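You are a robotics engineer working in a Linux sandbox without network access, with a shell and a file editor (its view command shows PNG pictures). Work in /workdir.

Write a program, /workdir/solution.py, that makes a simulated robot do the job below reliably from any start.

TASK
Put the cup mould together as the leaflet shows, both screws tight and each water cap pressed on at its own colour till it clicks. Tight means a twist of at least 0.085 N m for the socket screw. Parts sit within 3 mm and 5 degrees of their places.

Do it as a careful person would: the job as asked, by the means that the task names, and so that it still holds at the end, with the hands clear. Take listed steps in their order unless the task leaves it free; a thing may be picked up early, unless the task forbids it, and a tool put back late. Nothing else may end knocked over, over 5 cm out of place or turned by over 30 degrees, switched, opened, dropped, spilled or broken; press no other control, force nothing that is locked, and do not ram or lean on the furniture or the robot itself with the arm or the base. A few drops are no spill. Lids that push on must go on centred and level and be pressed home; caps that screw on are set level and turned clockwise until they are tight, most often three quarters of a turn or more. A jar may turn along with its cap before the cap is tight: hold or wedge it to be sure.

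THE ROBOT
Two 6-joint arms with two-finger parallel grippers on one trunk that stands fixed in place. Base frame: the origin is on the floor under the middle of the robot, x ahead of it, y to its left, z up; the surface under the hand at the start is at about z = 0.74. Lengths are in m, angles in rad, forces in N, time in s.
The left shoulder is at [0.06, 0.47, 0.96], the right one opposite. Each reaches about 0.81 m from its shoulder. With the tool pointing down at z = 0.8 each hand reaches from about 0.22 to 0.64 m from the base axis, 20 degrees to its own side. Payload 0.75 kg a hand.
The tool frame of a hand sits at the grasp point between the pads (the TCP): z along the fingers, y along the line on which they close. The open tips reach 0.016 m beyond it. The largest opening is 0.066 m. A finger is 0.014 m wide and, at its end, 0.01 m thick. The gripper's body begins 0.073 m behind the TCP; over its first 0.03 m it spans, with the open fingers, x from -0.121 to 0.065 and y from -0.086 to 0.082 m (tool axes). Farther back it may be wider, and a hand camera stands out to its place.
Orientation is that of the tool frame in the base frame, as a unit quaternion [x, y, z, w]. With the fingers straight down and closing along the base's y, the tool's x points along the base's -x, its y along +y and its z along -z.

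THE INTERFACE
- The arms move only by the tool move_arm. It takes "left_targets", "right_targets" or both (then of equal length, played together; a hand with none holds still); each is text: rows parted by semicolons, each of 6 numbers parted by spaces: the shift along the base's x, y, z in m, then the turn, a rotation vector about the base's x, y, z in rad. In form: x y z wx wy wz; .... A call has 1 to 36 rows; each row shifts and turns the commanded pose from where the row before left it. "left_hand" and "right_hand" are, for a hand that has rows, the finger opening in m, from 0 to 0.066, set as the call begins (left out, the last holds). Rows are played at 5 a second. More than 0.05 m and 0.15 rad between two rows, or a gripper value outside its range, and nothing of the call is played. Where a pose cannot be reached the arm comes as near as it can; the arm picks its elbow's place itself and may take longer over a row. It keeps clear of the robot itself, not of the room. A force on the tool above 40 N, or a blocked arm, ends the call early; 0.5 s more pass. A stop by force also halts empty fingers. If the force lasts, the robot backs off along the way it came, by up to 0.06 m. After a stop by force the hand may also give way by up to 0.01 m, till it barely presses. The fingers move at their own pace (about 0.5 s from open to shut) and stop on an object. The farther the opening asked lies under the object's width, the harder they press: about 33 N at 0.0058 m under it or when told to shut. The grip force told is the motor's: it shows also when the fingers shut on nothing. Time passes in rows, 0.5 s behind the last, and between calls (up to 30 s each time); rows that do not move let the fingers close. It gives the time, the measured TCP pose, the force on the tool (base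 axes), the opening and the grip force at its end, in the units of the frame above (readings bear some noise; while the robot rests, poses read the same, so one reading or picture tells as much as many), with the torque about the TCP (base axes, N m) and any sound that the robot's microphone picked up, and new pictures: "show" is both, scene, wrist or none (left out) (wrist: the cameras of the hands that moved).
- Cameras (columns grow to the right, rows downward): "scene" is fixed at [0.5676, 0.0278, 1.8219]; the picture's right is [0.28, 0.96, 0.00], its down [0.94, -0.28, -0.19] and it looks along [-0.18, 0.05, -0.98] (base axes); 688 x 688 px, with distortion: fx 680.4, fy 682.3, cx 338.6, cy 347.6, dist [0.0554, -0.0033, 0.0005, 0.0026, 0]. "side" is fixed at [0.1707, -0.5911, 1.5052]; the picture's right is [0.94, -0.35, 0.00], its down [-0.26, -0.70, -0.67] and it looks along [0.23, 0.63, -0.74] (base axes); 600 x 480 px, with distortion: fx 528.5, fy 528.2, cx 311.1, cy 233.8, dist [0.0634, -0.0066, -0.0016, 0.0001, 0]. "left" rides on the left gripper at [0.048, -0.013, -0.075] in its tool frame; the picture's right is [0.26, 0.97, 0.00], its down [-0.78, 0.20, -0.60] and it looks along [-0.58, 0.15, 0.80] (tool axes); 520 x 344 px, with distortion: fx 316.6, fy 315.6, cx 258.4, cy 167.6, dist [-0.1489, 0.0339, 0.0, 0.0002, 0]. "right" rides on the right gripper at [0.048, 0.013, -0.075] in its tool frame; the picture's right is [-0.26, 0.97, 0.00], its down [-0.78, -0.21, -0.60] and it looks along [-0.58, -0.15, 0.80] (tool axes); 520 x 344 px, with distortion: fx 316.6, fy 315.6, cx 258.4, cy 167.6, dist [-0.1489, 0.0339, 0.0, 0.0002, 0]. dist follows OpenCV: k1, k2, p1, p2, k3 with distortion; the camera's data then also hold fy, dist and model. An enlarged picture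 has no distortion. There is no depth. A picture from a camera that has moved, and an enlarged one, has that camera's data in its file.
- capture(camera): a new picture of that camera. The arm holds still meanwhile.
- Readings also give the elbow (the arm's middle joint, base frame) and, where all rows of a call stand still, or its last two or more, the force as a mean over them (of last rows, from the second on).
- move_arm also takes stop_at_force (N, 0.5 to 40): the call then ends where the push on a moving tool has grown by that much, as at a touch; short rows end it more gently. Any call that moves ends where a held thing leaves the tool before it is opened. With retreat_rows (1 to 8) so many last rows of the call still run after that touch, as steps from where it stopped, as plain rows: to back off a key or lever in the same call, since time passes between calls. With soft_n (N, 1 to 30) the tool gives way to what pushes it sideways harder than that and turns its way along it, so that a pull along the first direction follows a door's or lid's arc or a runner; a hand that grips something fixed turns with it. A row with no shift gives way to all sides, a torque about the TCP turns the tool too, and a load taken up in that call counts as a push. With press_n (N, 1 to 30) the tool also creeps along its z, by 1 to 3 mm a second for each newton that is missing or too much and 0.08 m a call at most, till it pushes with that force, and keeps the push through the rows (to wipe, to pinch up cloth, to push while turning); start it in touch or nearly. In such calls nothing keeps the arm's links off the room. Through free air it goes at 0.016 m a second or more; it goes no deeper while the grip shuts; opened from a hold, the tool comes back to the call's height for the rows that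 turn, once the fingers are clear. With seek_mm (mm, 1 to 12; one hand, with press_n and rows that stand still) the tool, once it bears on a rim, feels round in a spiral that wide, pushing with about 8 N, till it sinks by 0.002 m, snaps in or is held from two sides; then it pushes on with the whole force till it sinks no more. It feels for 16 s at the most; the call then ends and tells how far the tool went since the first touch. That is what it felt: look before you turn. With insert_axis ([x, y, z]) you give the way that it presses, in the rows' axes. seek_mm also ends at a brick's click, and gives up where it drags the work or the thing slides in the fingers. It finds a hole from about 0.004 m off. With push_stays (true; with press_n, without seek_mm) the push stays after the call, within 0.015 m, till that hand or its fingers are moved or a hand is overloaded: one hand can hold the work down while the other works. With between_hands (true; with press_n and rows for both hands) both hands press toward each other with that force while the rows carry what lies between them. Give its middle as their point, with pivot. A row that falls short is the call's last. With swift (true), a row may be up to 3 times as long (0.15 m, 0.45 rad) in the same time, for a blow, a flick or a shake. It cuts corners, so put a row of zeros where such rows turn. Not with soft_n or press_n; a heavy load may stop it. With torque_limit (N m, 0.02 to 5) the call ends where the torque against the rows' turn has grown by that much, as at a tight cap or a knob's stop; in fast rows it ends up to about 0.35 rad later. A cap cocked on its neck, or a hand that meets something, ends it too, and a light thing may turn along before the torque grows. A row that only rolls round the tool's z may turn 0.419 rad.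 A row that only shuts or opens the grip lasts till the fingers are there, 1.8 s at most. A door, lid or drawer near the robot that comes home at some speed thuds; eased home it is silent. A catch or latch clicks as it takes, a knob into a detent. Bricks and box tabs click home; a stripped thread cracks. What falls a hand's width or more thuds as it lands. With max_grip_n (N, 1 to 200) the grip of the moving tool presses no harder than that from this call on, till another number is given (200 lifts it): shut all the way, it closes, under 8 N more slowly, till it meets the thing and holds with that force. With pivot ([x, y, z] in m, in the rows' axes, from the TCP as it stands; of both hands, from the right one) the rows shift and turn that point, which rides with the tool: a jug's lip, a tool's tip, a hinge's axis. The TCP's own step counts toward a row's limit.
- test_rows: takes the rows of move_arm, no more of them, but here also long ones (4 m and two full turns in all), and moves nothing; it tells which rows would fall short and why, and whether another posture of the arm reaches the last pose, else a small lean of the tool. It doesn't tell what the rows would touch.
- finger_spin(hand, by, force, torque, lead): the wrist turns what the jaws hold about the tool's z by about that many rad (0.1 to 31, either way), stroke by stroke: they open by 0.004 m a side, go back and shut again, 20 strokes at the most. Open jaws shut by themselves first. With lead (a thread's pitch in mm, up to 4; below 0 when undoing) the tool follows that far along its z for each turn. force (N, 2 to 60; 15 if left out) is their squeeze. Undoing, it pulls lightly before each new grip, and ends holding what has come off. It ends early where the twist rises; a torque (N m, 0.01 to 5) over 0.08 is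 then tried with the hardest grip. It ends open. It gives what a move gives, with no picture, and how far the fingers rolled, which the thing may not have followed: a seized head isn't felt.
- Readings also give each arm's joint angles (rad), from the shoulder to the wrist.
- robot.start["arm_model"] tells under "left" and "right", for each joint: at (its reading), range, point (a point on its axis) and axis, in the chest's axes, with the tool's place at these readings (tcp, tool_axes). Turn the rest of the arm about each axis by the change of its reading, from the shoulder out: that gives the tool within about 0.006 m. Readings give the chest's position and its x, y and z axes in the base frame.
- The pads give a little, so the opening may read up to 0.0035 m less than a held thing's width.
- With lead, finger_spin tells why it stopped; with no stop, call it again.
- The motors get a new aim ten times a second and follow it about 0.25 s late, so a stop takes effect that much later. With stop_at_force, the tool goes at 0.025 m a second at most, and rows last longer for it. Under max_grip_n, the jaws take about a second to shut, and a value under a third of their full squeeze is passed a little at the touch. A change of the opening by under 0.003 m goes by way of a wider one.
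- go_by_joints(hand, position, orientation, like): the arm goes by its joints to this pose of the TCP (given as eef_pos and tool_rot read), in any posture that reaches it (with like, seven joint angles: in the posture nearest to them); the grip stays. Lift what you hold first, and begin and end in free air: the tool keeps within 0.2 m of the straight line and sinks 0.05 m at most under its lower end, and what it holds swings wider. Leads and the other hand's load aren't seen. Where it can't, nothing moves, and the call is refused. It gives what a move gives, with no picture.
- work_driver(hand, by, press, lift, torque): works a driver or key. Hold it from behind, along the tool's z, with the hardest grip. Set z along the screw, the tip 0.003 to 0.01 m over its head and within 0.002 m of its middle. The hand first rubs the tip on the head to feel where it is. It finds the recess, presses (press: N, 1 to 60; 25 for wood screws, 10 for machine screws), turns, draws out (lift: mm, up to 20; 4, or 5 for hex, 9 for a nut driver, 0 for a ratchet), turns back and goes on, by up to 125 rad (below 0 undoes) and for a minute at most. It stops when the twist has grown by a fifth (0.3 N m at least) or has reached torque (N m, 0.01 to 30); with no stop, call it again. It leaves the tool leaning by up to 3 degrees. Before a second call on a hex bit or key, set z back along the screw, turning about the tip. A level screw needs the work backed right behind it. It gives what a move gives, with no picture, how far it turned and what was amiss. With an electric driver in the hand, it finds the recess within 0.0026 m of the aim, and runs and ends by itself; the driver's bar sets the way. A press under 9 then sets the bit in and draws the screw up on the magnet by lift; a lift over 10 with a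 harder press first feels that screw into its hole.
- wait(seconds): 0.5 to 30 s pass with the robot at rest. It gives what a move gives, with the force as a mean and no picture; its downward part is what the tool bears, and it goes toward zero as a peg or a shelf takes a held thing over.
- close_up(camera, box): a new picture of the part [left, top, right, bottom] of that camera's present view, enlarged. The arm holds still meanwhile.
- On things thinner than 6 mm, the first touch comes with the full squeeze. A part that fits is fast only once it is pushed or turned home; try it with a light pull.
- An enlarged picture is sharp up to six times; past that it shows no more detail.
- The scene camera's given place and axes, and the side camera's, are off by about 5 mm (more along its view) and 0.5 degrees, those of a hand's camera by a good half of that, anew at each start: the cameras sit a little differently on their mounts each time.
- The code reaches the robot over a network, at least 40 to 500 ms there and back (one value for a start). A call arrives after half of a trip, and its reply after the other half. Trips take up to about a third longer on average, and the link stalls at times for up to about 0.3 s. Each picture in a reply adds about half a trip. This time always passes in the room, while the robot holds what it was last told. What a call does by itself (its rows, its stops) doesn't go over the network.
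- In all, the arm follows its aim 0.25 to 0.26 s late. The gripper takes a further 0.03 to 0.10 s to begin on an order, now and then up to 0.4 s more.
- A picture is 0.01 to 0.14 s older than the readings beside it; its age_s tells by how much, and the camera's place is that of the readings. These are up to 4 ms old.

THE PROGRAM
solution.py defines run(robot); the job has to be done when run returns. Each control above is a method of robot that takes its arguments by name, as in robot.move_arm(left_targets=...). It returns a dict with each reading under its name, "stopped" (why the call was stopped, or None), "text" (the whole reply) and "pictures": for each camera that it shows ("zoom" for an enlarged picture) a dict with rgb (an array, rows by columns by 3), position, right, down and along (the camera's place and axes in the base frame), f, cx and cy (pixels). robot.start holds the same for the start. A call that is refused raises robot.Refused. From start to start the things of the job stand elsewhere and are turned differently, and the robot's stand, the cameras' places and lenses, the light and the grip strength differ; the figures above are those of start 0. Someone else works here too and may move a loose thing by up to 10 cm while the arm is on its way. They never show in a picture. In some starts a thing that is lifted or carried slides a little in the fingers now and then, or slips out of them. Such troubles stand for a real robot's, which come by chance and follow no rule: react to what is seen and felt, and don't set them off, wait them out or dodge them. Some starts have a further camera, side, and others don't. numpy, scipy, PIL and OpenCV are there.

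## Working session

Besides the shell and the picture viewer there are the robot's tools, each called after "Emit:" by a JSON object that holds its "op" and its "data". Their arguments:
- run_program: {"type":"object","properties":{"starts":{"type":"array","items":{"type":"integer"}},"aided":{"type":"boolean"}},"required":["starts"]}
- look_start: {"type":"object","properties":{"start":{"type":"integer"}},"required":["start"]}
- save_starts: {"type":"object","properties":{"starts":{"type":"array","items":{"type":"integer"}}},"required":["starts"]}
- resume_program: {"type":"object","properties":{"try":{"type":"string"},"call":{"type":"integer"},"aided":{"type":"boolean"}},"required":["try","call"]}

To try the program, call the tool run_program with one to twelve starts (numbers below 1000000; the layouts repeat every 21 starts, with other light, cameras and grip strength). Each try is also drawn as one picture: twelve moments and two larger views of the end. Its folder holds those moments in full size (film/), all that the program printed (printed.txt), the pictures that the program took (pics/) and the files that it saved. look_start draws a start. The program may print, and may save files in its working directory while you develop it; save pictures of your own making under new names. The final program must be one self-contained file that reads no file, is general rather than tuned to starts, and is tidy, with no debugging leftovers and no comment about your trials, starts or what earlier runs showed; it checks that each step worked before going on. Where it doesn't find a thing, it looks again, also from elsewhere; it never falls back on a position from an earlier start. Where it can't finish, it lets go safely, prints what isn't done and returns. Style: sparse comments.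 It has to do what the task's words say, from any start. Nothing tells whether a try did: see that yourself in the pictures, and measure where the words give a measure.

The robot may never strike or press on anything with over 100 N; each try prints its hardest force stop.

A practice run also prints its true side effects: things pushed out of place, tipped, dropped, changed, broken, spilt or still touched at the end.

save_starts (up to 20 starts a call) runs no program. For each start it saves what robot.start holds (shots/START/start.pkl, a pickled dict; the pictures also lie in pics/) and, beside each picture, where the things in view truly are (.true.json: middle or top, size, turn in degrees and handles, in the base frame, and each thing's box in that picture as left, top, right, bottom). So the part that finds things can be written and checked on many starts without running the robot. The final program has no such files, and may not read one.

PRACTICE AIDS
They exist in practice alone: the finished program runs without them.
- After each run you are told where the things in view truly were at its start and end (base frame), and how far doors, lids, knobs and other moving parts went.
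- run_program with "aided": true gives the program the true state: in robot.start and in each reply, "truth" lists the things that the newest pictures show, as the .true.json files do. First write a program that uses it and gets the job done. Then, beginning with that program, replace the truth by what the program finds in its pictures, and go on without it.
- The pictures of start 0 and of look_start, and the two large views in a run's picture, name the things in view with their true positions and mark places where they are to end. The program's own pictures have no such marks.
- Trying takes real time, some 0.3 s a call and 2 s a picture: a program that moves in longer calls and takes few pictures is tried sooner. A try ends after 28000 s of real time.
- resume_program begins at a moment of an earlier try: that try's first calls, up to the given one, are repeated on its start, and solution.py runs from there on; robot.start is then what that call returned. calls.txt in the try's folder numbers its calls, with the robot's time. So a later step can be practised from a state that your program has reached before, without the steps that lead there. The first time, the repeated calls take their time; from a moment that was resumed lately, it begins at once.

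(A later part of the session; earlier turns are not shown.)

```bash
cd /workdir; cat src/plan.py; cat src/order.py
```

```text
# For each kind: its width where it is held, the heights over its foot at which the fingertips may end,
# and the top of the band on which they bear (mm).
HOLD = {"core": (30, [22.5], 30), "ring": (38, [2.5], 9), "pillar": (12, [29, 41], 68), "stripper": (52, [2.5], 10),
        "cavity": (52, [12, 16], 28), "insert": (18, [29.8], 38), "runner": (52, [3], 14), "screw": (10, [16, 18.5], 23.5),
        "bush": (24, [15.5], 24.3), "collar": (48, [2.8], 10.8), "red cap": (22, [6], 17.5), "blue cap": (22, [6], 17.5),
        "head": (10, [18.7], 23.5)}
# A plate can also be held by the web between its two big holes.
WEB = {"stripper": 21.4, "cavity": 22.6, "runner": 41.7}
PAD = np.array([(-6.1, 0, 0), (-0.9, 0, 15.3), (9.1, 0, 15.3), (12.1, 0, 0)]) * MM
LEANS = np.radians([0, 8, 15, 22, 29, 36, 41, 46, 50, 54])
LOOK_BACK = 0.055


def block_points(*sections, step):
    """Points on the skin of a body given by its sections, (y, x0, x1, z0, z1) in mm."""
    sections, P = np.array(sections, float), []
    ys = np.linspace(*sections[[0, -1], 0], 2 + int(np.ptp(sections[:, 0]) / step))
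    for y in ys:
        x0, x1, z0, z1 = (np.interp(y, sections[:, 0], c) for c in sections.T[1:])
        xs, zs = (np.linspace(a, b, 2 + int((b - a) / step)) for a, b in ((x0, x1), (z0, z1)))
        P += [(x, y, z) for x in xs for z in zs if x in (x0, x1) or z in (z0, z1) or y in ys[[0, -1]]]
    return np.array(P) * MM


@lru_cache
def hand_points(side, opening, step=7):
    """Points on the hand's skin, in the tool frame: rail, camera, bracket with its strut, wrist and fingers."""
    camera = 13 if side == "right" else -13
    P = [block_points((-84, -21, 21, -104, -75), (-25, -32, 32, -104, -75), (25, -32, 32, -104, -75),
                      (84, -21, 21, -104, -75), step=step),
         block_points((camera - 12, 32, 66, -99, -74), (camera + 12, 32, 66, -99, -74), step=step),
         block_points((-28, -120, -56, -138, -95), (28, -120, -56, -138, -95), step=1.5 * step),
         block_points((-15, -56, -32, -120, -95), (15, -56, -32, -120, -95), step=step),
         block_points((-33, -36, 36, -235, -104), (33, -36, 36, -235, -104), step=2 * step)]
    sections = np.array([(15.3, -0.9, 9.1, 0, 2.5), (-38, -19, 20, 4.5, 25), (-50, -28, 29, 6, 25), (-75, -24, 24, 6, 26)])
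    for z in np.r_[15.3:-8:-0.4 * step, -10:-75:-step]:
        x0, x1, y0, y1 = (np.interp(-z, -sections[:, 0], c) for c in sections.T[1:])
        P.append(np.array([(x, s * (opening / MM / 2 + y), z) for x in np.linspace(x0, x1, 4) for y in (y0, y1)
                           for s in (1, -1)]) * MM)
    return np.vstack(P)


Hold = namedtuple("Hold", "cost lean tool width openings")


def holds(kind):
    """The ways to hold a part, each with the tool's pose in the part's frame."""
    width, heights, top = HOLD[kind]
    plate = kind in PLATES
    styles = [(0.5 * k, 0, width, height, (14, 9, 6), LEANS) for k, height in enumerate(heights)]
    if plate:
        styles.append((30, np.pi / 2, WEB[kind], top - 7, (10,), LEANS[:5]))
    out = []
    for cost, heading, width, height, margins, leans in styles:
        for lean, shift in product(leans, (0,) if plate else (0, -0.002, 0.002, -0.0035, 0.0035)):
            R = tool_rot(0, lean)
            T = pose(R, [shift - R[0] @ PINCH, 0, height * MM - (PAD @ R[2]).min()])
            x, _, z = apply(T, PAD[::-1]).T
            bearing = top * MM - np.interp(0, np.maximum.accumulate(x), z)
            if bearing > 0.0028:
                out.append(Hold(cost + 5 * lean ** 2 + (shift / 0.0022) ** 2 + (0.004 / bearing) ** 2, lean,
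                                pose(rz(heading)) @ T, width * MM, [(width + m) * MM for m in margins]))
    return out


def hold_at(cost, lean, x, z, width):
    R = tool_rot(0, lean)
    return Hold(cost, lean, pose(R, np.array([x, 0, z]) * MM - R @ PINCH), width * MM, [(width + m) * MM for m in (14, 9, 6)])


def side_holds(kind):
    """The ways to hold a part from its side, so as to lay it down anew."""
    width, heights, top = HOLD[kind]
    return [hold_at(5 * (lean - np.pi / 2) ** 2, side * lean, -side * shift, (heights[-1] + top) / 2, width)
            for lean, side, shift in product(np.radians(np.arange(60, 145, 12)), (1, -1), (0, 2))]


HOLDS = {kind: holds(kind) for kind in HOLD}
HOLDS["key"] = [hold_at(5 * lean ** 2, lean, 1.5, KEY - 11, 16) for lean in np.radians(np.arange(0, 67, 6))]
END_HOLDS = [hold_at(0, lean, -27, KEY - 11, 16) for lean in np.radians([48, 54, 60])]


def yaw_of(T):
    return np.arctan2(T[1, 0], T[0, 0])


def upright(yaw, foot):
    return pose(rz(yaw), foot)


CELL, FAR = 0.003, 0.018
CORNER, CELLS = np.array([0.1, -0.75, TABLE - 0.006]), (270, 500, 92)


@lru_cache(60)
def imprint(solid, place):
    T = np.reshape(place, (4, 4))
    P = apply(T, solid.skin)
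    lo, hi = (np.clip((p - CORNER) / CELL, 0, CELLS).astype(int) for p in (P.min(0) - FAR, P.max(0) + FAR + CELL))
    box = tuple(map(slice, lo, hi))
    cells = CORNER + CELL * np.mgrid[box].reshape(3, -1).T
    return box, solid.gap(apply(inv(T), cells)).reshape(hi - lo).astype(np.float32)


class Room:
    """How far each place over the table lies from the nearest thing, up to FAR."""

    def __init__(self, bodies):
        self.bodies = bodies
        self.field = np.empty(CELLS, np.float32)
        self.field[:] = np.minimum(CORNER[2] - TABLE + CELL * np.arange(CELLS[2]), FAR)
        for solids, T in bodies:
            for box, gaps in (imprint(s, tuple(T.flat)) for s in solids):
                np.minimum(self.field[box], gaps, out=self.field[box])

    def gap(self, P):
        return map_coordinates(self.field, np.moveaxis((P - CORNER) / CELL, -1, 0), order=1, mode="nearest")

    def rise(self, kind, foot):
        """How far a part must be lifted to pass over what stands near it."""
        reach = np.linalg.norm(SHAPES[kind][0].hi[:2]) + 0.03
        P = np.vstack([apply(T, s.skin) for solids, T in self.bodies for s in solids if solids is not SHAPES["leaflet"]])
        return max(P[np.hypot(*(P - foot)[:, :2].T) < reach, 2].max(initial=0) + 0.01 - foot[2], 0.025)


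# `turn` is about the part's own axis. The empty hand comes or goes by `back` along its fingers;
# `way` is the lift and the way back with the part.
Stance = namedtuple("Stance", "cost turn opening back way")
Plan = namedtuple("Plan", "cost arm hold take put")
NO_STANCE = Stance(np.inf, np.eye(4), OPEN, 0, (0, 0))
NO_PLAN = Plan(np.inf, None, None, None, None)
LOW_WAYS = [(0.005, 0.06), (0.02, 0.06), (0.005, 0.1), (0.02, 0.1), (0.005, 0.14)]


def strain(arm, poses):
    """A cost for an elbow that is nearly straight and a wrist that is little bent or far rolled."""
    q = arm.joints(poses)
    cost = (np.maximum(0.95 - q[..., 2], 0) / 0.3) ** 2 + (np.maximum(0.55 - q[..., 4], 0) / 0.2) ** 2 + q[..., 5] ** 2 / 3
    return np.where(arm.reaches(poses), cost, np.inf)


def crowding(room, P):
    """A cost for how near points come to things or, less so, to the table; infinite where they touch."""
    height, gaps = P[..., 2] - TABLE, room.gap(P)
    table = np.where(gaps > height - 0.0002, 0.003, 0)
    nearest = (gaps + table).min(-1)
    cost = np.maximum(0.01 / np.maximum(nearest + 0.001, 1e-4) - 0.6, 0) ** 2
    return np.where((nearest > 0.0004) & (height.min(-1) > 0.0012), cost, np.inf)


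def good_enough(choices, rate):
    """The cost and the best of the choices, which are rated in turn till one is good; later ones cost more."""
    best = (np.inf, choices[0])
    for k, choice in enumerate(choices):
        if best[0] > 1.5 * k + 0.5 or k == 0:
            best = min(best, (rate(choice) + 1.5 * k, choice), key=first)
    return best


def turns(kind, T, mould):
    """The turns about a part's own axis that make no matter, with a cost for each."""
    if kind == "key":
        offs = np.radians(np.tile(np.arange(-21, 22, 7), 2))
        return offs + np.repeat([0, np.pi], 7), 20 * offs ** 2
    if kind in PLATES or abs(T[2, 2]) < 0.9:
        return np.array([0, np.pi]), 0
    return yaw_of(mould) - yaw_of(T) + np.radians(np.arange(0, 360, 7.5)), 0


class Stances:
    """The ways for one hand to take a part from T, or to put it there."""

    def __init__(self, room, arm, kind, T, taking, holds=None):
        self.room, self.arm, self.kind, self.holds, self.known = room, arm, kind, holds or HOLDS[kind], {}
        rise = room.rise(kind, T[:3, 3])
        self.ways = [(rise, 0.0)] + (LOW_WAYS if taking else [])
        angles, extra = turns(kind, T, room.bodies[0][1])
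        self.turns = np.array([pose(rz(a)) for a in angles])
        tools = T @ self.turns @ np.array([h.tool for h in self.holds])[:, None]
        costs = strain(arm, np.array([tools, raised(tools, 0.025 if taking else rise), backed(tools, LOOK_BACK)])).max(0) + extra
        high = tools.copy()
        high[..., 2, 3] = TRAVEL + 0.03
        costs[(arm.joints(high)[..., 4] < LOWEST[4]) | (tools[..., 2, 2] > -0.38)] = np.inf
        self.tools, self.costs, self.bounds = tools, costs, costs.copy()
        for h, hold in enumerate(self.holds):
            fit = costs[h] < np.inf
            if fit.any():
                P = apply_each(tools[h, fit], hand_points(arm.side, hold.openings[-1], 30))
                self.bounds[h, fit] += crowding(room, P)

    def best(self, h):
        """The best stance with hold h."""
        if h not in self.known:
            best = NO_STANCE
            for y in np.argsort(self.bounds[h])[:12]:
                if self.bounds[h, y] < best.cost - 0.5:
                    best = min(best, self.closely(h, y, best.cost - self.costs[h, y]), key=first)
            self.known[h] = best
        return self.known[h]

    def least(self):
        """The cost of the best hold and stance."""
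        costs, best = np.array([hold.cost for hold in self.holds]), np.inf
        bounds = costs + self.bounds.min(1)
        for h in np.argsort(bounds):
            if bounds[h] < 0.8 * best - 1:
                best = min(best, costs[h] + self.best(h).cost)
        return best

    def rate(self, poses, P):
        poses = np.array(poses)
        return crowding(self.room, apply_each(poses, P).reshape(-1, 3)) if self.arm.reaches(poses).all() else np.inf

    def closely(self, h, y, limit):
        arm, hold, tool = self.arm, self.holds[h], self.tools[h, y]
        skin = apply(inv(hold.tool), np.vstack([s.skin for s in SHAPES[self.kind]]))

        def loaded(way):
            poses = arm.way_up(tool, *way)
            free = len(spaced(way[0])) - 1
            part = self.room.gap(apply_each(np.array(poses[free:]), skin)).min()
            return self.rate(poses[1:], hand_points(arm.side, hold.width)) if part > 0.0025 else np.inf

        near = [backed(tool, d) for d in (0, 0.012, 0.03)]
        cost, opening = good_enough(hold.openings, lambda o: self.rate(near, hand_points(arm.side, o)))
        if cost >= limit:
            return NO_STANCE
        far, back = good_enough((LOOK_BACK, 0.1, 0.14),
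                                lambda d: self.rate(arm.way_up(tool, 0, d)[3:], hand_points(arm.side, opening)))
        if far >= limit:
            return NO_STANCE
        out, way = good_enough(self.ways, loaded)
        return Stance(self.costs[h, y] + max(cost, far, out), self.turns[y], opening, back, way)


def carry(takes, puts, best=NO_PLAN):
    """The best plan that joins the two, if it beats the one given."""
    bounds = np.array([hold.cost for hold in takes.holds]) + takes.bounds.min(1) + 1.5 * puts.bounds.min(1)
    for h in np.argsort(bounds):
        if bounds[h] < 0.85 * best.cost - 0.5 and takes.best(h).cost < np.inf:
            hold, take, put = takes.holds[h], takes.best(h), puts.best(h)
            best = min(best, Plan(hold.cost + take.cost + 1.5 * put.cost, takes.arm, hold, take, put), key=first)
    return best


def stroke(room, arm, hold, foot, step, least, most):
    """The cost and the falling headings of the best stroke about the upright through foot; its sizes are in degrees."""
    yaws, best = np.radians(np.arange(360, -360, -step)), (np.inf, None)
    tools = np.array([upright(yaw, foot) for yaw in yaws]) @ hold.tool
    strains = strain(arm, np.array([tools, raised(tools, 0.02)])).max(0)
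    fit = strains < 4
    if fit.any():
        P = hand_points(arm.side, hold.openings[0], 14)
        fit[fit] = room.gap(apply_each(tools[fit], P[P[:, 2] < 0])).min(1) > 0.005
    for n in range(round(least / step), round(most / step) + 1, 2):
        for i in np.flatnonzero(np.convolve(fit, np.ones(n + 1), "valid") > n):
            best = min(best, (hold.cost + 300 / (n * step) + strains[i:i + n + 1].mean(), yaws[i:i + n + 1]), key=first)
    return best


# In the leaflet's order: the part, its places (mm, the mould's axes), the height of its foot there,
# and the height at which it meets a rim on the way down.
Step = namedtuple("Step", "kind places foot rim")
STEPS = [Step("core", [(30, 0), (-30, 0)], 12, 32),
         Step("ring", [(30, 0), (-30, 0)], 32, 54),
         Step("pillar", [(72, 0), (-72, 0)], 12, 32),
         Step("stripper", [(0, 0)], 32, 82),
         Step("cavity", [(0, 0)], 42, 82),
         Step("insert", [(30, 0), (-30, 0)], 42, 70),
         Step("runner", [(0, 0)], 70, 82),
         Step("screw", [(57, 17), (-57, -17)], 70, 84),
         Step("bush", [(0, 0)], 70.5, 84),
         Step("collar", [(0, 0)], 84, 96),
         Step("red cap", [(112, -36)], 12, 28),
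         Step("blue cap", [(-112, -36)], 12, 28)]
STAGE = {step.kind: k for k, step in enumerate(STEPS)}
SCREW_HOME, SCREW = 0.066, 0.024
DETOUR = 30
Move = namedtuple("Move", "thing plan goal final")


class Planner:
    """Chooses the next move: a part into the mould, or to a handier spot on the table."""

    def __init__(self, world, arms):
        self.world, self.arms, self.times, self.laid = world, arms, {}, []
        feet = np.vstack([apply(t.T, s.skin) for t in world.things if t.kind != "leaflet" for s in t.solids])
        self.table = ConvexHull(feet[:, :2]).equations

    def waiting(self, kind=None):
        return [t for t in self.world.things if t.loose and not t.placed and kind in (None, t.kind)]

    def goals(self, kind):
        """The places for this kind that are still empty."""
        step, side = STEPS[STAGE[kind]], (self.world.red_side if "cap" in kind else 1, 1)
        goals = [self.world.one("base").T @ pose(p=np.r_[np.multiply(place, side), step.foot] * MM) for place in step.places]
        filled = [t.T[:2, 3] for t in self.world.things if t.placed and t.kind == kind]
        return [G for G in goals if all(np.linalg.norm(p - G[:2, 3]) > 0.01 for p in filled)]

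    def foreseen(self, stage, *but):
        """The bodies as they will stand when that step begins."""
        stay = [t.body for t in self.world.things if t not in but and (t.placed or STAGE.get(t.kind, stage) >= stage)]
        return stay + [(SHAPES[step.kind], G) for step in STEPS[:stage] for G in self.goals(step.kind)]

    def stances(self, bodies, kind, T, taking):
        room = Room(bodies)
        return [Stances(room, arm, kind, T, taking) for arm in self.arms]

    def take_cost(self, thing, bodies):
        return min(s.least() for s in self.stances(bodies, thing.kind, thing.T, True))

    def time_for(self, thing, stage):
        """The step at which the part is best picked up: the growing mould may bar the way to it later."""
        if thing not in self.times:
            own = STAGE[thing.kind]
            costs = {own: self.take_cost(thing, self.foreseen(own, thing))}
            if costs[own] > DETOUR:
                for k in range(own - 1, stage - 1, -1):
                    costs[k] = DETOUR + self.take_cost(thing, self.foreseen(k, thing))
            self.times[thing] = min(costs, key=costs.get)
            log("   time for", thing.kind, {k: round(c) if c < 1e9 else c for k, c in costs.items()}) if len(costs) > 1 else 0  #D
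        return self.times[thing]

    def direct(self, thing, goal, bodies):
        """The best plan to carry the part to its goal, and the cost of doing so directly or by a detour."""
        takes, puts = self.stances(bodies, thing.kind, thing.T, True), self.stances(bodies, thing.kind, goal, False)
        plan = NO_PLAN
        for pair in zip(takes, puts):
            plan = carry(*pair, plan)
        if plan.cost < DETOUR:
            return plan, plan.cost
        return plan, min(plan.cost, DETOUR + min(s.least() for s in takes) + 1.5 * min(s.least() for s in puts))

    def spots(self, kind, bodies, arms, distance=0.54):
        """Free places on the table, those first that are roomy and handy for these arms."""
        points = np.array([(x, y, TABLE) for x in np.arange(*AREA[:, 0], 0.02) for y in np.arange(*AREA[:, 1], 0.02)])
        yaws = np.radians(np.arange(0, 180, 30)) if kind in PLATES else [0]
        poses = np.array([upright(yaw, p) for p in points for yaw in yaws])
        skin = SHAPES[kind][0].skin
        P = apply_each(poses, skin[::1 + len(skin) // 60])
        on_table = (P[..., :2] @ self.table[:, :2].T + self.table[:, 2]).max((1, 2)) < 0
        poses, clear = poses[on_table], gap(P[on_table], bodies, 0.08).min(1)
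        costs = ((0.08 - clear) / 0.025) ** 2
        for arm in arms:
            d = (poses[:, :3, 3] - SHOULDER[arm.side]) * (1, 1, 0)
            costs += ((np.linalg.norm(d, axis=1) - distance) / 0.09) ** 2
            if kind in PLATES:
                costs += 2 * (1 - ((d * poses[:, :3, 0]).sum(1) ** 2 / (d * d).sum(1)))
        out = []
        for T in poses[np.argsort(costs)][clear[np.argsort(costs)] > 0.012]:
            if all(np.linalg.norm((T - U)[:3, 3]) > 0.035 or abs(wrap(yaw_of(T) - yaw_of(U))) > 0.6 for U in out):
                out.append(T)
                if len(out) == 12:
                    break
        return out

    def detour(self, thing, goal):
        """The best move to a spot from which the part can be taken to its goal when its time comes."""
        kind, best, least = thing.kind, None, np.inf
        now, then = self.world.bodies(thing), self.foreseen(STAGE[kind], thing)
        room, later = Room(now), Room(then)
        for takes, puts in product(self.stances(now, kind, thing.T, True), self.stances(then, kind, goal, False)):
            bound = takes.least() + 1.5 * puts.least()
            for spot in self.spots(kind, now, (takes.arm, puts.arm)) if bound < least else ():
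                if bound + 4 < least:
                    plan = carry(takes, Stances(room, takes.arm, kind, spot, False))
                    if plan.cost < least:
                        cost = plan.cost + carry(Stances(later, puts.arm, kind, spot, True), puts).cost
                        if cost < least:
                            best, least = Move(thing, plan, spot, False), cost
        return best

    def turn_round(self, thing):
        """A move that lays a fallen part down so that it can be stood up."""
        kind, bodies, best, least = thing.kind, self.world.bodies(thing), None, np.inf
        room, holds = Room(bodies), side_holds(kind)
        lying = max(SHAPES[kind][0].rests(), key=lambda T: T[2, 2])
        for arm in self.arms:
            takes = Stances(room, arm, kind, thing.T, True, holds)
            bound = takes.least()
            for spot, yaw in product(self.spots(kind, bodies, [arm], 0.42), np.arange(8) * np.pi / 4):
                if bound + 12 < least:
                    T = spot @ pose(rz(yaw)) @ lying
                    then = Stances(room, arm, kind, T, True).least()
                    if bound + then < least:
                        plan = carry(takes, Stances(room, arm, kind, T, False, holds))
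                        if plan.cost + then < least:
                            best, least = Move(thing, plan, T, False), plan.cost + then
        return best

    def aside(self, thing):
        moves = (self.detour(thing, goal) for goal in self.goals(thing.kind))
        return next((move for move in moves if move), None)

    def next_move(self, stage):
        kind = STEPS[stage].kind
        for thing in self.waiting():
            if thing.kind != kind and self.time_for(thing, stage) <= stage:
                self.times[thing] = STAGE[thing.kind]
                move = self.aside(thing)
                if move:
                    return move
        things, goals, options = self.waiting(kind), self.goals(kind), []
        for (i, thing), (j, goal) in product(enumerate(things), enumerate(goals)):
            plan, cost = self.direct(thing, goal, self.world.bodies(thing))
            then = 0
            if cost < np.inf and len(things) == len(goals) == 2:
                then = self.direct(things[1 - i], goals[1 - j], [*self.world.bodies(*things), (thing.solids, goal)])[1]
            options.append((cost + min(then, 500), cost, Move(thing, plan, goal, True)))
        for _, cost, move in sorted(options, key=first):
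            if move.thing.fallen and cost > 2 * DETOUR and move.thing not in self.laid:
                self.laid.append(move.thing)
                move = self.turn_round(move.thing) or move
                if not move.final:
                    return move
            detour = self.detour(move.thing, move.goal) if cost < move.plan.cost else None
            if detour or move.plan.cost < np.inf:
                return detour or move
        for thing, other in product(things, self.waiting()):
            if 0 < np.linalg.norm(other.middle - thing.middle) < 0.15:
                move = self.take_cost(thing, self.world.bodies(thing, other)) < np.inf and self.aside(other)
                if move:
                    return move
        raise Trouble(f"no way to reach the {kind}" if things else f"the {kind} is not in sight")

    def refuge(self, arm):
        """A stance and a spot for setting down what the hand holds."""
        kind, bodies = arm.load.kind, self.world.bodies(arm.load)
        room, found = Room(bodies), []
        rest = np.eye(4) if abs(arm.hold.lean) < 1 else max(SHAPES[kind][0].rests(), key=lambda T: T[2, 2])
        for k, spot in enumerate(self.spots(kind, bodies, [arm])):
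            stance = Stances(room, arm, kind, spot @ rest, False, [arm.hold]).best(0)
            found.append((stance.cost + 0.3 * k, stance, spot @ rest))
        if not found or min(found, key=first)[0] == np.inf:
            raise Trouble(f"no room to set the {kind} down")
        return min(found, key=first)[1:]

    def strokes(self, screw):
        """The arm, hold and falling headings that give the longest stroke with a good bite on the screw's head."""
        room, foot = Room(self.world.bodies(screw)), [*screw.T[:2, 3], TABLE + SCREW_HOME]
        found = [(*stroke(room, arm, hold, foot, 7.5, 45, 180), arm, hold) for arm, hold in product(self.arms, HOLDS["head"])]
        cost, yaws, arm, hold = min(found, key=first)
        if cost == np.inf:
            raise Trouble("no way to turn the screw")
        return arm, hold, yaws

    def key_stroke(self, arm, hold, screw):
        room = Room(self.world.bodies(self.world.one("key")))
        return stroke(room, arm, hold, [*screw.T[:2, 3], TABLE + SCREW_HOME + SCREW], 2.5, 70, 110)

    def key_plans(self, screws):
        """The plan to take the key from its holder and, if the other hand must work it, the plan to take it over."""
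        key, best = self.world.one("key"), (np.inf,)
        room = Room(self.world.bodies(key))
        for arm, other in (self.arms, self.arms[::-1]):
            takes = Stances(room, arm, "key", key.T, True)
            ends = Stances(room, other, "key", key.T, True, END_HOLDS)
            for h, hold in enumerate(takes.holds):
                cost = sum(self.key_stroke(arm, hold, screw)[0] for screw in screws)
                if cost < best[0]:
                    take = takes.best(h)
                    best = min(best, (cost + take.cost, Plan(0, arm, hold, take, take), None), key=first)
                for e, end in enumerate(END_HOLDS):
                    fetch = ends.best(e)
                    if hold.lean + end.lean > 1.75 and cost + fetch.cost + DETOUR < best[0]:
                        best = (cost + fetch.cost + DETOUR, Plan(0, other, end, fetch, fetch), (arm, hold))
        if best[0] == np.inf:
            raise Trouble("no way to work the key")
        return best[1:]

    def meeting(self, giver, taker, hold):
        """The key's pose, in the giver's terms, in which the two hands meet at most ease."""
        heading, height = -np.sign(SHOULDER[giver.side][1]) * np.pi / 2, TRAVEL + 0.036 - giver.hold.tool[2, 3]
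        places = grid((X, 0.1, 0.025), (Y, 0.1, 0.025)) + (0.38, 0, height)
        poses = np.array([upright(heading + turn, p) for p in places for turn in (-0.3, -0.15, 0, 0.15, 0.3)])
        tools = ((giver, poses @ giver.hold.tool), (taker, poses @ HALF_TURN @ hold.tool))
        return poses[sum(strain(arm, T) + strain(arm, backed(T, LOOK_BACK)) for arm, T in tools).argmin()]
```

```bash
cd /workdir; cat src/parts.py src/world.py src/find.py
```

```text
SCREW_HOLE = (57, 17)
NIPPLE = (112, -36)
KEY, KEY_FOOT = 110, 6
MASS = {"stripper": 0.15, "cavity": 0.4, "runner": 0.25}
SHEET = [(-210, 0, 10), (210, 0, 10), (210, 145, 267), (-210, 145, 267)]
SHAPES = {
    "core": [Turned(solid((10.8, 0), (12, 1.2), (12, 20), (15, 20), (15, 30), (14, 30), (10.8, 52), (9, 54)))],
    "ring": [Turned([(16.5, 0), (17.9, 0), (19, 1.1), (19, 8.9), (17.9, 10), (16.5, 10), (15.4, 8.9), (15.4, 1.1),
                     (16.5, 0)])],
    "pillar": [Turned(solid((4.5, 0), (6, 1.5), (6, 68), (4.5, 70)))],
    "insert": [Turned(solid((17.7, 0), (19, 1.3), (19, 27.3), (18.5, 27.8), (9, 27.8), (9, 38), (7.5, 40)))],
    "screw": [Turned(solid((2.3, 0), (3, 0.7), (3, 18), (5, 18), (5, 23.5), (4.5, 24)), [(2.8, 24)])],
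    "bush": [Turned(solid((4.9, 0), (6, 1.1), (6, 13.5), (12, 13.5), (12, 24.3), (10.8, 25.5)), [(2.9, 25.5)])],
    "collar": [Turned([(13.6, 0), (22.8, 0), (24, 1.2), (24, 10.8), (22.8, 12), (13.6, 12), (12.4, 10.8), (12.4, 1.2),
                       (13.6, 0)])],
    **dict.fromkeys(("red cap", "blue cap"), [Turned(solid((10.9, 0), (10.9, 17.5), (9.5, 17.5), (9.5, 23.6), (6.5, 27)))]),
    "stripper": [slab(170, 52, 0, 10, pair(72, 0, 13.5) + pair(30, 0, 39.6))],
    "cavity": [slab(170, 52, 0, 28, pair(72, 0, 12.9) + pair(30, 0, 38.4) + pair(*SCREW_HOLE, 5.8))],
    "runner": [slab(170, 52, 0, 14, pair(72, 0, 12.8) + pair(30, 0, 19.3) + pair(*SCREW_HOLE, 6.7) + [(0, 0, 12.4)])],
    "base": [slab(180, 64, 12, 32, pair(72, 0, 12.4) + pair(30, 0, 24.4), foot=False),
             bevelled(269.6, 115.8, 0, 12.15, 1.1, [(s * NIPPLE[0], NIPPLE[1], 33.9) for s in (1, -1)]),
             *[Turned(solid((4.45, 12), (4.45, 27), (3.4, 28)), at=(s * NIPPLE[0], NIPPLE[1], 0)) for s in (1, -1)],
             *[Turned(solid((4.55, 13.9), (2, 14)), at=(s * x, y, 0)) for s in (1, -1)
               for x, y in ((120, 44), (60, -47))]],
    "rack": [slab(230, 28, 2.5, 26, [(-100, 0, 13.8), (-55, 0, 13.8), (-10, 0, 13.6), (35, 0, 7.2), (75, 0, 7.2)],
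                  foot=False), slab(254, 28, 0, 2.5, foot=False)],
    "holder": [slab(32, 32, 3, 45, [(0, 0, 8)]), slab(56, 32, 0, 3, marks=pair(21.4, 0, 7), foot=False)],
    "key": [bevelled(80, 16, KEY - 18, KEY, 2), Turned(solid((2.7, 0), (2.7, KEY - 18)))],
    "leaflet": [Hull(SHEET + [(x, 150, 0) for x, _, _ in SHEET[:2]] + [(x, -4, 0) for x, _, _ in SHEET[:2]],
                     sides(SHEET))],
}
HEXAGON = [(2.95 * np.cos(a), 2.95 * np.sin(a), z) for z in (24, 23.9) for a in np.arange(6) * np.pi / 3]
SOCKET = [Hull(HEXAGON, [(HEXAGON[k], HEXAGON[(k + 1) % 6]) for k in range(6)])]


def fingers(opening, margin=0.0):
    """Both fingers in the tool frame; with a margin they only serve to hide things."""
    out = []
    for s in (1, -1):
        def rim(x0, x1, y0, y1, z):
            corners = ((x1 + margin, y0 - margin), (x0 - margin, y0 - margin), (x0 - margin, y1 + margin),
                       (x1 + margin, y1 + margin))
            return [np.array((x, s * (opening / MM / 2 + y), z)) for x, y in corners]
        tip, mid = rim(-0.9, 9.1, 0, 1.3, 15.3 + margin), rim(-19, 19.6, 4.7, 24.7, -38)
        lines = [(a, a + (b - a) * k) for a, b, k in zip(tip, mid, (0.8, 1, 0.1, 0.6))] + [tip[:2]]
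        out.append(Hull(tip + mid, lines))
        if margin:
            out.append(Hull(mid + rim(-25, 26, 5.5, 24, -44) + rim(-28, 29, 6, 24, -50) + rim(-28, 29, 6, 24, -58)
                            + rim(-22, 22, 6, 26, -75)))
    return out




PLATES = ("stripper", "cavity", "runner")
COUNT = {"stripper": 1, "cavity": 1, "runner": 1, "pillar": 2, "collar": 1, "ring": 2, "insert": 2, "core": 2,
         "red cap": 1, "blue cap": 1, "bush": 1, "screw": 2}
HALF_TURN = pose(rz(np.pi))
RACK_BEHIND, HOLDER_BESIDE = pose(p=(0, 0.137, 0)), pose(p=(0.24, 0.137, 0))
IN_HOLDER = pose(p=KEY_FOOT * MM * UP)


class Thing:
    def __init__(self, kind, T):
        self.kind, self.T, self.solids = kind, T, SHAPES[kind]
        self.loose, self.round = kind in COUNT, isinstance(self.solids[0], Turned)
        self.placed, self.turned = False, 0.0

    @property
    def body(self):
        return self.solids, self.T

    @property
    def fallen(self):
        return self.T[2, 2] < 0.9

    @property
    def middle(self):
        return apply(self.T, (self.solids[0].lo + self.solids[0].hi) / 2)


def gap(P, bodies, far=0.05):
    """How far each of the points lies from the nearest body, up to far."""
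    out = np.full(P.shape[:-1], far)
    for solids, T in bodies:
        local = apply(inv(T), P)
        for s in solids:
            near = ((local > s.lo - far) & (local < s.hi + far)).all(-1)
            if near.any():
                out[near] = np.minimum(out[near], s.gap(local[near]))
    return out


def pose_of(view, bodies):
    """The share of the bodies' edges that shows, and the first body's pose, when they are fitted as one."""
    T = bodies[0][1]
    D, share, _ = align(view, bodies, [], T[:3, 3], [0.01] * 5 + [0.03], (10, 8, 6, 4, 3, 2, 2))
    return share, D @ T


def colour_fits(kind, warm, red):
    if kind == "red cap":
        return red > 0.2 and red > 0.72 * warm
    if kind == "blue cap":
        return warm < -0.12
    if kind == "stripper":
        return warm < -0.04
    if kind in ("core", "collar"):
        return warm > 0.1 and red < 0.72 * warm
    return -0.08 < warm < (0.45 if kind == "ring" else 0.2)


class World:
    """What stands where. Its frame is the base frame, but for the scene camera's error along the table."""

    def __init__(self, robot):
        self.robot = robot
        self.things = []
        self.corrections = {}
        self.upset, self.not_there = set(), []

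    def bodies(self, *but):
        return [t.body for t in self.things if t not in but]

    def one(self, kind):
        return next(t for t in self.things if t.kind == kind)

    def top(self):
        """The plate that lies uppermost in the mould, or the base."""
        return max((t for t in self.things if t.kind == "base" or t.placed and t.kind in PLATES), key=lambda t: t.T[2, 3])

    def missing(self):
        return [k for k, n in COUNT.items() if sum(t.kind == k for t in self.things) < n]

    def picture(self, camera, box=None, white=None):
        if box is None:
            view = View(self.robot.capture(camera=camera)["pictures"][camera])
        else:
            view = View(self.robot.close_up(camera=camera, box=[int(b) for b in box])["pictures"]["zoom"])
        view.T = self.corrections.get(camera, np.eye(4)) @ view.T
        view.white = table_colour(view) if white is None else white
        return view

    def enlarge(self, camera, whole, uv, size):
        size = min(int(size), whole.w)
        extent = np.array([size, size * whole.h // whole.w])
        corner = np.clip(uv - extent / 2, 0, (whole.w, whole.h) - extent).astype(int)
        return self.picture(camera, [*corner, *(corner + extent)], whole.white)

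    def mould_view(self, camera, whole, base):
        points = np.vstack([apply(base @ pose(p=(0, y, z)), SHAPES["base"][1].skin) for y, z in ((0, 0.06), (0.09, 0))])
        uv = whole.project(points)
        size = (np.ptp(uv, axis=0) * (1, whole.w / whole.h)).max()
        return self.enlarge(camera, whole, (uv.min(0) + uv.max(0)) / 2, size + 16)

    def tiles(self, camera, whole):
        """Enlarged pictures that cover the table."""
        uv = plan_view(whole, 0.02, 0.02)[0][2:-2, 3:-3].reshape(-1, 2)
        uv = uv[whole.within(uv)]
        size = int(whole.w * 0.00062 / pixel_size(whole, self.one("base").middle))
        extent = np.array([size, size * whole.h // whole.w])
        counts = np.maximum(np.ceil((np.ptp(uv, axis=0) - 30) / (extent - 30)), 1).astype(int)
        us, vs = (np.linspace(a, b, n) for a, b, n in zip(uv.min(0) + extent / 2, uv.max(0) - extent / 2, counts))
        return [self.enlarge(camera, whole, np.array([u, v]), size) for u in us for v in vs
                if (np.abs(uv - (u, v)) < extent / 2 - 15).all(1).sum() > 6]

    def find_fixtures(self, camera):
        whole = self.picture(camera)
        for guess in flat_search(whole, SHAPES["base"][0], 3):
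            view = self.mould_view(camera, whole, guess)
            share, seen = max((pose_of(view, [(SHAPES["base"], guess @ turn)]) for turn in (np.eye(4), HALF_TURN)),
                              key=first)
            if share > 0.55:
                break
        else:
            raise Trouble("the mould's base is not in sight")
        both = pose_of(view, [(SHAPES["base"], seen), (SHAPES["rack"], seen @ RACK_BEHIND)])
        if both[0] > 0.85 * share:
            seen = both[1]
        eye = view.T[:3, 3]
        place = eye + (seen[:3, 3] - eye) * (TABLE - eye[2]) / (seen[2, 3] - eye[2])
        base = pose(rz(np.arctan2(seen[1, 0], seen[0, 0])), place)
        self.corrections[camera] = base @ inv(seen)
        for v in (whole, view):
            v.T = self.corrections[camera] @ v.T
        warm = tint(view, view.project(apply(base, [[(s * (NIPPLE[0] + 10) * MM, NIPPLE[1] * MM, 0.012) for s in (1, -1)]])))[0]
        self.red_side = 1 if warm[0, 0] > warm[0, 1] else -1
        self.things = [Thing("base", base), Thing("leaflet", find_leaflet(whole, base))]
        tiles = self.tiles(camera, whole)
        for kind, guesses in (("rack", [base @ RACK_BEHIND, *flat_search(whole, SHAPES["rack"][0], 2)]),
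                              ("key", [base @ HOLDER_BESIDE @ IN_HOLDER, find_key(whole) @ IN_HOLDER])):
            fits = [self.try_fit(tiles, kind, T @ turn) for T in guesses for turn in (np.eye(4), HALF_TURN)]
            self.things.append(Thing(kind, max(fits, key=first)[1]))
        under = pose(base[:3, :3], [*self.one("key").T[:2, 3], TABLE])
        self.things.append(Thing("holder", max((self.try_fit(tiles, "holder", under @ pose(rz(a))) for a in (0, np.pi / 2)), key=first)[1]))
        log("key", ((inv(base) @ self.one("key").T)[:2, 3] * 1e3).round(1), ((inv(base) @ self.one("holder").T)[:2, 3] * 1e3).round(1))  #D
        return whole, tiles

    def try_fit(self, views, kind, T, others=()):
        """A score for such a thing near T, and the pose in which it fits best."""
        thing, others = Thing(kind, T), [*self.bodies(), *others]
        view = clearest(views, thing.middle)
        thing.T = slide(view, thing.solids, T, others)
        return self.score(view, thing, others), thing.T

    def score(self, view, thing, others):
        score, sight, colour = match(view, thing.solids, thing.T, others)
        if thing.loose and not colour_fits(thing.kind, *colour):
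            return 0.0
        errors = sum(np.linalg.norm(t.middle - thing.middle) < 0.006 and t.T[:3, 2] @ thing.T[:3, 2] > 0.8 for t in self.not_there)
        return score * min(1.0, 0.5 + sight) - 0.06 * errors

    def has_room(self, kind, T):
        if kind == "pillar" and np.linalg.norm(self.rack_holes() - T[:3, 3], axis=1).min() < 0.003:
            return all(np.linalg.norm(t.T[:3, 3] - T[:3, 3]) > 0.01 for t in self.things if t.kind == kind)
        return gap(apply(T, SHAPES[kind][0].skin), self.bodies()).min() > -0.0025

    def rack_holes(self):
        rack = self.one("rack")
        return apply(rack.T, [(x, y, 0.004) for x, y, d in rack.solids[0].holes if d > 0.012])

    def accept(self, views, guesses, least, others=()):
        """Takes in the best of the guesses, (kind, pose) pairs, for the things that are missing."""
        fits = [(*self.try_fit(views, kind, T, others), kind) for kind, T in guesses]
        for score, T, kind in sorted(fits, key=lambda f: -f[0]):
            if score > least and kind in self.missing() and self.has_room(kind, T):
                thing = Thing(kind, T)
                if self.score(clearest(views, thing.middle), thing, [*self.bodies(), *others]) > least:
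                    self.things.append(thing)

    def strange_spots(self, views, others):
        """Places on the table near which a picture shows edges that no known thing explains."""
        spots = np.array([(x, y, TABLE) for x in np.arange(*AREA[:, 0], 0.04) for y in np.arange(*AREA[:, 1], 0.04)])
        strange = {}
        for view in views:
            known = np.zeros((view.h, view.w), np.uint8)
            for solids, T in [*self.bodies(), *others]:
                for s in solids:
                    P = apply(inv(view.T) @ T, s.skin)
                    uv = view.pixels(P[(P[:, 2] > 0.01) & (np.hypot(P[:, 0], P[:, 1]) < 1.4 * P[:, 2])])
                    if len(uv) > 2:
                        cv2.fillConvexPoly(known, cv2.convexHull(uv.astype(np.int32)), 1)
            edges = (view.ridges(2).max(0) > 0.45) & (cv2.dilate(known, np.ones((9, 9))) == 0)
            strange[view] = cv2.distanceTransform((~edges).astype(np.uint8), cv2.DIST_L2, 3)
        for spot in spots:
            view = clearest(views, spot + 0.01 * UP)
            uv, reach = view.project(spot + 0.01 * UP), 0.036 / pixel_size(view, spot)
            if view.within(uv, -reach / 2) and view.sample(uv[None, None], strange[view])[0, 0] < reach:
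                yield spot

    def postures(self, kind):
        """How such a part may stand or, once it has been upset, lie on a level face."""
        rests = SHAPES[kind][0].rests() if kind in self.upset else []
        lying = [pose(rz(a)) @ T for T in rests if T[2, 2] > -0.9 for a in np.arange(24) * np.pi / 12]
        return [np.eye(4), *lying, *(T for T in rests if T[2, 2] < -0.9 and kind not in ("ring", "collar", "pillar"))]

    def guesses(self, views, kind, spots):
        postures = self.postures(kind)
        found = [cell_search(clearest(views, p + 0.015 * UP), SHAPES[kind], pose(p=p) @ T, 0.02) for p in spots for T in postures]
        out, count = [], 6 if len(postures) == 1 else 14
        for score, T in sorted(found, key=lambda f: -f[0]):
            if score > 0.4 and len(out) < count and self.has_room(kind, T):
                if all(np.linalg.norm((T - U)[:3, 3]) > 0.004 + 0.006 * (T[2, 2] < 0.9) or T[:3, 2] @ U[:3, 2] < 0.8 for _, U in out):
                    out.append((kind, T))
        return out

    def find_parts(self, whole, views, others=(), least=0.55):
        """Looks for the parts that are missing, standing on the table, in the rack or on the mould's base."""
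        plates = [k for k in self.missing() if k in PLATES]
        self.accept(views, [(k, T) for k in plates for T in flat_search(whole, SHAPES[k][0], 4)], least, others)
        if "pillar" in self.missing():
            self.accept(views, [("pillar", pose(p=p)) for p in self.rack_holes()], least, others)
        top = self.top()
        decks = [*apply(self.one("base").T, grid((X, 0.12, 0.04), (Y, 0.04, 0.04)) + 0.012 * UP)]
        if top.kind == "runner":
            decks += [*apply(top.T, grid((X, 0.08, 0.04), (Y, 0.01, 0.01)) + 0.014 * UP)]
        for on_table in (True, False):
            kinds = [k for k in self.missing() if k not in PLATES]
            spots = list(self.strange_spots(views, others)) if on_table and kinds else decks
            for group in ([k for k in kinds if k != "screw"], [k for k in kinds if k == "screw"]):
                self.accept(views, [g for k in group for g in self.guesses(views, k, spots)], least + 0.05 * (not on_table), others)

    def revise(self, whole, views, others=()):
        """Forgets the loose parts that do not show where they should, and looks for those that are missing."""
        for thing in [t for t in self.things if t.loose and not t.placed]:
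            view, rest = clearest(views, thing.middle), [*self.bodies(thing), *others]
            if view.within(view.project(thing.middle), 10) and pixel_size(view, thing.middle) < 0.0013:
                T = slide(view, thing.solids, thing.T, rest)
                score, sight, _ = match(view, thing.solids, T, rest)
                log("   still there", thing.kind, round(score, 2), round(sight, 2), ((T - thing.T)[:2, 3] * 1e3).round(1))  #D
                if sight > 0.75 and score < 0.25:
                    self.things.remove(thing)
                elif sight > 0.75 and score > 0.6 and np.linalg.norm((T - thing.T)[:3, 3]) > 0.003:
                    thing.T = T
        if self.missing():
            log("   looking for", self.missing())  #D
            self.find_parts(whole, views, others)
            log("   missing", self.missing())  #D

    def look_again(self, camera):
        whole = self.picture(camera)
        self.revise(whole, self.tiles(camera, whole))

    def look_with_hand(self, view, own_fingers):
        view.white = table_colour(view, [own_fingers, *self.bodies()])
        self.revise(view, [view], [own_fingers])


AREA = np.array([(0.2, -0.66), (0.84, 0.68)])
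X, Y = np.eye(3)[:2]


def plan_view(view, height, step):
    """Where a grid of points at this height over the table lies in the picture, and the grid's x and y."""
    x, y = (np.arange(a, b, step) for a, b in AREA.T)
    return view.project(np.stack([*np.meshgrid(x, y), np.full((len(y), len(x)), TABLE + height)], -1)), x, y


def best_places(maps, x, y, points, channels, count):
    """Slides and turns a flat pattern over the maps; channels(yaw) tells which map each of its points reads."""
    step = x[1] - x[0]
    pad = int(np.abs(points[:, :2]).max() * 1.5 / step)
    maps = np.pad(maps, ((0, 0), (pad, pad), (pad, pad)))
    best, yaw = np.zeros((2, len(y), len(x)), np.float32)
    for a in np.radians(np.arange(-90, 90, 3)):
        score = np.zeros_like(best)
        for (i, j, _), k in zip(np.round(points @ rz(a).T / step).astype(int) + pad, channels(a)):
            score += maps[k, j:j + len(y), i:i + len(x)]
        yaw[score > best] = a
        best = np.maximum(best, score)
    out = []
    for _ in range(count):
        j, i = np.unravel_index(best.argmax(), best.shape)
        out.append(pose(rz(yaw[j, i]), (x[i], y[j], TABLE)))
        cv2.circle(best, (int(i), int(j)), int(0.025 / step), 0, -1)
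    return out


def flat_search(view, solid, count):
    """Likely poses, but for half a turn, of a flat-topped body on the table."""
    uv, x, y = plan_view(view, solid.hi[2], 0.002)
    E = np.vstack(solid.curves(UP, 0.006))
    E = E[E[:, 2] > solid.hi[2] - 1e-6]
    maps = ridge_maps(view.sample(uv), 2) * view.within(uv)
    return best_places(maps, x, y, E[:, :3], lambda a: direction_bins(E[:, 3:] @ rz(a + np.pi / 2).T), count)


def table_colour(view, hiding=()):
    points = grid((X, 0.2, 0.01), (Y, 0.6, 0.01)) + (0.47, 0, TABLE)
    uv = view.project(points)
    seen = view.within(uv) & ~hidden(points, view.T[:3, 3], hiding)
    return np.median(view.sample(uv[None], view.rgb)[0, seen] if seen.any() else view.rgb.reshape(-1, 3), 0) + 1.0


def tint(view, uv):
    """How much warmer (red over blue) and redder (red over green) than the table the picture is there."""
    r, g, b = np.moveaxis((view.sample(uv, view.rgb) + 1.0) / view.white, -1, 0)
    return (r - b) / (r + b), (r - g) / (r + g)


def find_key(view):
    handle = SHAPES["key"][0]
    uv, x, y = plan_view(view, handle.hi[2] - 0.004, 0.002)
    warm, red = tint(view, uv)
    orange = (warm > 0.3) & (warm > 1.3 * red) & (red > 0.1) & view.within(uv)
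    inside = grid((X, 0.037, 0.004), (Y, 0.005, 0.005))
    around = np.vstack([grid((X, 0.037, 0.004)) + s * 0.018 * Y for s in (1, -1)])
    maps = np.array([orange, -0.5 * orange], np.float32)
    return best_places(maps, x, y, np.vstack([inside, around]), lambda a: [0] * len(inside) + [1] * len(around), 1)[0]


def find_leaflet(view, base):
    """The sheet stands behind the mould, and is brighter than what lies around it."""
    sheet = SHAPES["leaflet"][0]
    E = np.vstack(sheet.curves(UP, 0.02))
    inward = np.cross(np.cross(*sheet.lines[:2, 1] - sheet.lines[:2, 0]), E[:, 3:])
    inward /= np.linalg.norm(inward, axis=1)[:, None]
    grey = np.log(view.rgb.mean(2, dtype=np.float32) + 10)
    shifts = grid((base[:3, 0], 0.16, 0.004), (base[:3, 1], 0.12, 0.004))
    best = (-np.inf, None)
    for a in np.radians(np.arange(-30, 31, 2)):
        T = base @ pose(rz(a), 0.27 * Y)
        inner, outer = (view.project((apply(T, E[:, :3] + k * inward) + shifts[:, None]).astype(np.float32))
                        for k in (0.003, -0.015))
        score = (np.minimum(view.sample(inner, grey) - view.sample(outer, grey), 0.4) * view.within(outer)).sum(1)
        best = max(best, (score.max(), pose(p=shifts[score.argmax()]) @ T), key=lambda b: b[0])
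    return best[1]


def clearest(views, point):
    """The view in which the point lies farthest from the border."""
    def room(view):
        uv = view.project(point)
        return min(*uv, *((view.w, view.h) - uv))
    return max(views, key=room)


def pixel_size(view, point):
    return np.linalg.norm(view.T[:3, 3] - point) / view.f[0]


def match(view, solids, T, others):
    """How well a body's edges show (0 to 1), how much of it is in sight, and its tint."""
    spacing = min(4.0, 0.003 / pixel_size(view, T[:3, 3]))
    E = outline(view, solids, T, others, spacing)
    if len(E) < 8:
        return 0.0, 0.0, (0.0, 0.0)
    sight = len(E) / len(outline(view, solids, T, (), spacing, -1e4))
    colour = [float(c.mean()) for c in tint(view, pixels_and_normals(view, E, T)[0][None])]
    return float(shift_scores(view, E, T, np.zeros((1, 3)), 2)[0]), sight, colour


def cell_search(view, solids, T, half):
    """The best place for the body within half of T on its plane, and its score."""
    size = pixel_size(view, T[:3, 3])
    E = outline(view, solids, T, (), max(4.0, np.linalg.norm(solids[0].hi - solids[0].lo) / size / 12), -1e4)
    shifts = grid((X, half + size, 3 * size), (Y, half + size, 3 * size))
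    scores = shift_scores(view, E, T, shifts, 4)
    return scores.max(), pose(p=shifts[scores.argmax()]) @ T


def slide(view, solids, T, others, reach=5, rise=1e-6):
    """The pose on its plane, give or take rise, in which the body fits the picture best."""
    turn = 1e-6 if isinstance(solids[0], Turned) and abs(T[2, 2]) > 0.9 else 0.06
    spread, middle = [0.004, 0.004, rise, 1e-6, 1e-6, turn], apply(T, (solids[0].lo + solids[0].hi) / 2)
    return align(view, [(solids, T)], others, middle, spread, (reach, 4, 3, 2, 2))[0] @ T


def pinpoint(view, bodies, others, pivot, doubt):
    """Like align, after a search across the view as wide as the doubt, a covariance, calls for."""
    size, E = pixel_size(view, pivot), scene_outline(view, bodies, others, 5)
    if len(E) < 8:
        return np.eye(4), 0.0, doubt
    axes = [(a, 2 * np.sqrt(a @ doubt[:3, :3] @ a), 2 * size) for a in view.T[:3, :2].T]
    shifts = grid(*axes)
    costs = (shifts @ np.linalg.inv(doubt[:3, :3] + np.eye(3) * (2 * size) ** 2) * shifts).sum(1)
    start = shifts[(shift_scores(view, E, np.eye(4), shifts, 4) - 0.004 * costs).argmax()]
    return align(view, bodies, others, pivot, np.linalg.cholesky(doubt), (6, 4, 3, 2, 2), np.r_[start, 0, 0, 0])


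def socket_heading(views, screw, others):
    """The heading of a corner of the screw's socket, but for sixths of a turn, and how clearly it shows."""
    yaws, scores = np.radians(np.arange(0, 60, 2)), np.zeros(30)
    for view in views:
        T = pinpoint(view, [(SHAPES["screw"], screw)], others, screw[:3, 3], np.diag([0.0007] * 3 + [1e-6] * 3) ** 2)[0] @ screw
        for k, yaw in enumerate(yaws):
            turned = pose(rz(yaw), T[:3, 3])
            E = outline(view, SOCKET, turned, others, 1.5)
            if len(E) > 8:
                scores[k] += shift_scores(view, E, turned, grid((X, 0.0002, 0.0001), (Y, 0.0002, 0.0001)), 1).max() / len(views)
    wave = (scores - scores.min()) ** 2 @ np.exp(6j * yaws)
    return np.angle(wave) / 6, np.ptp(scores)
```

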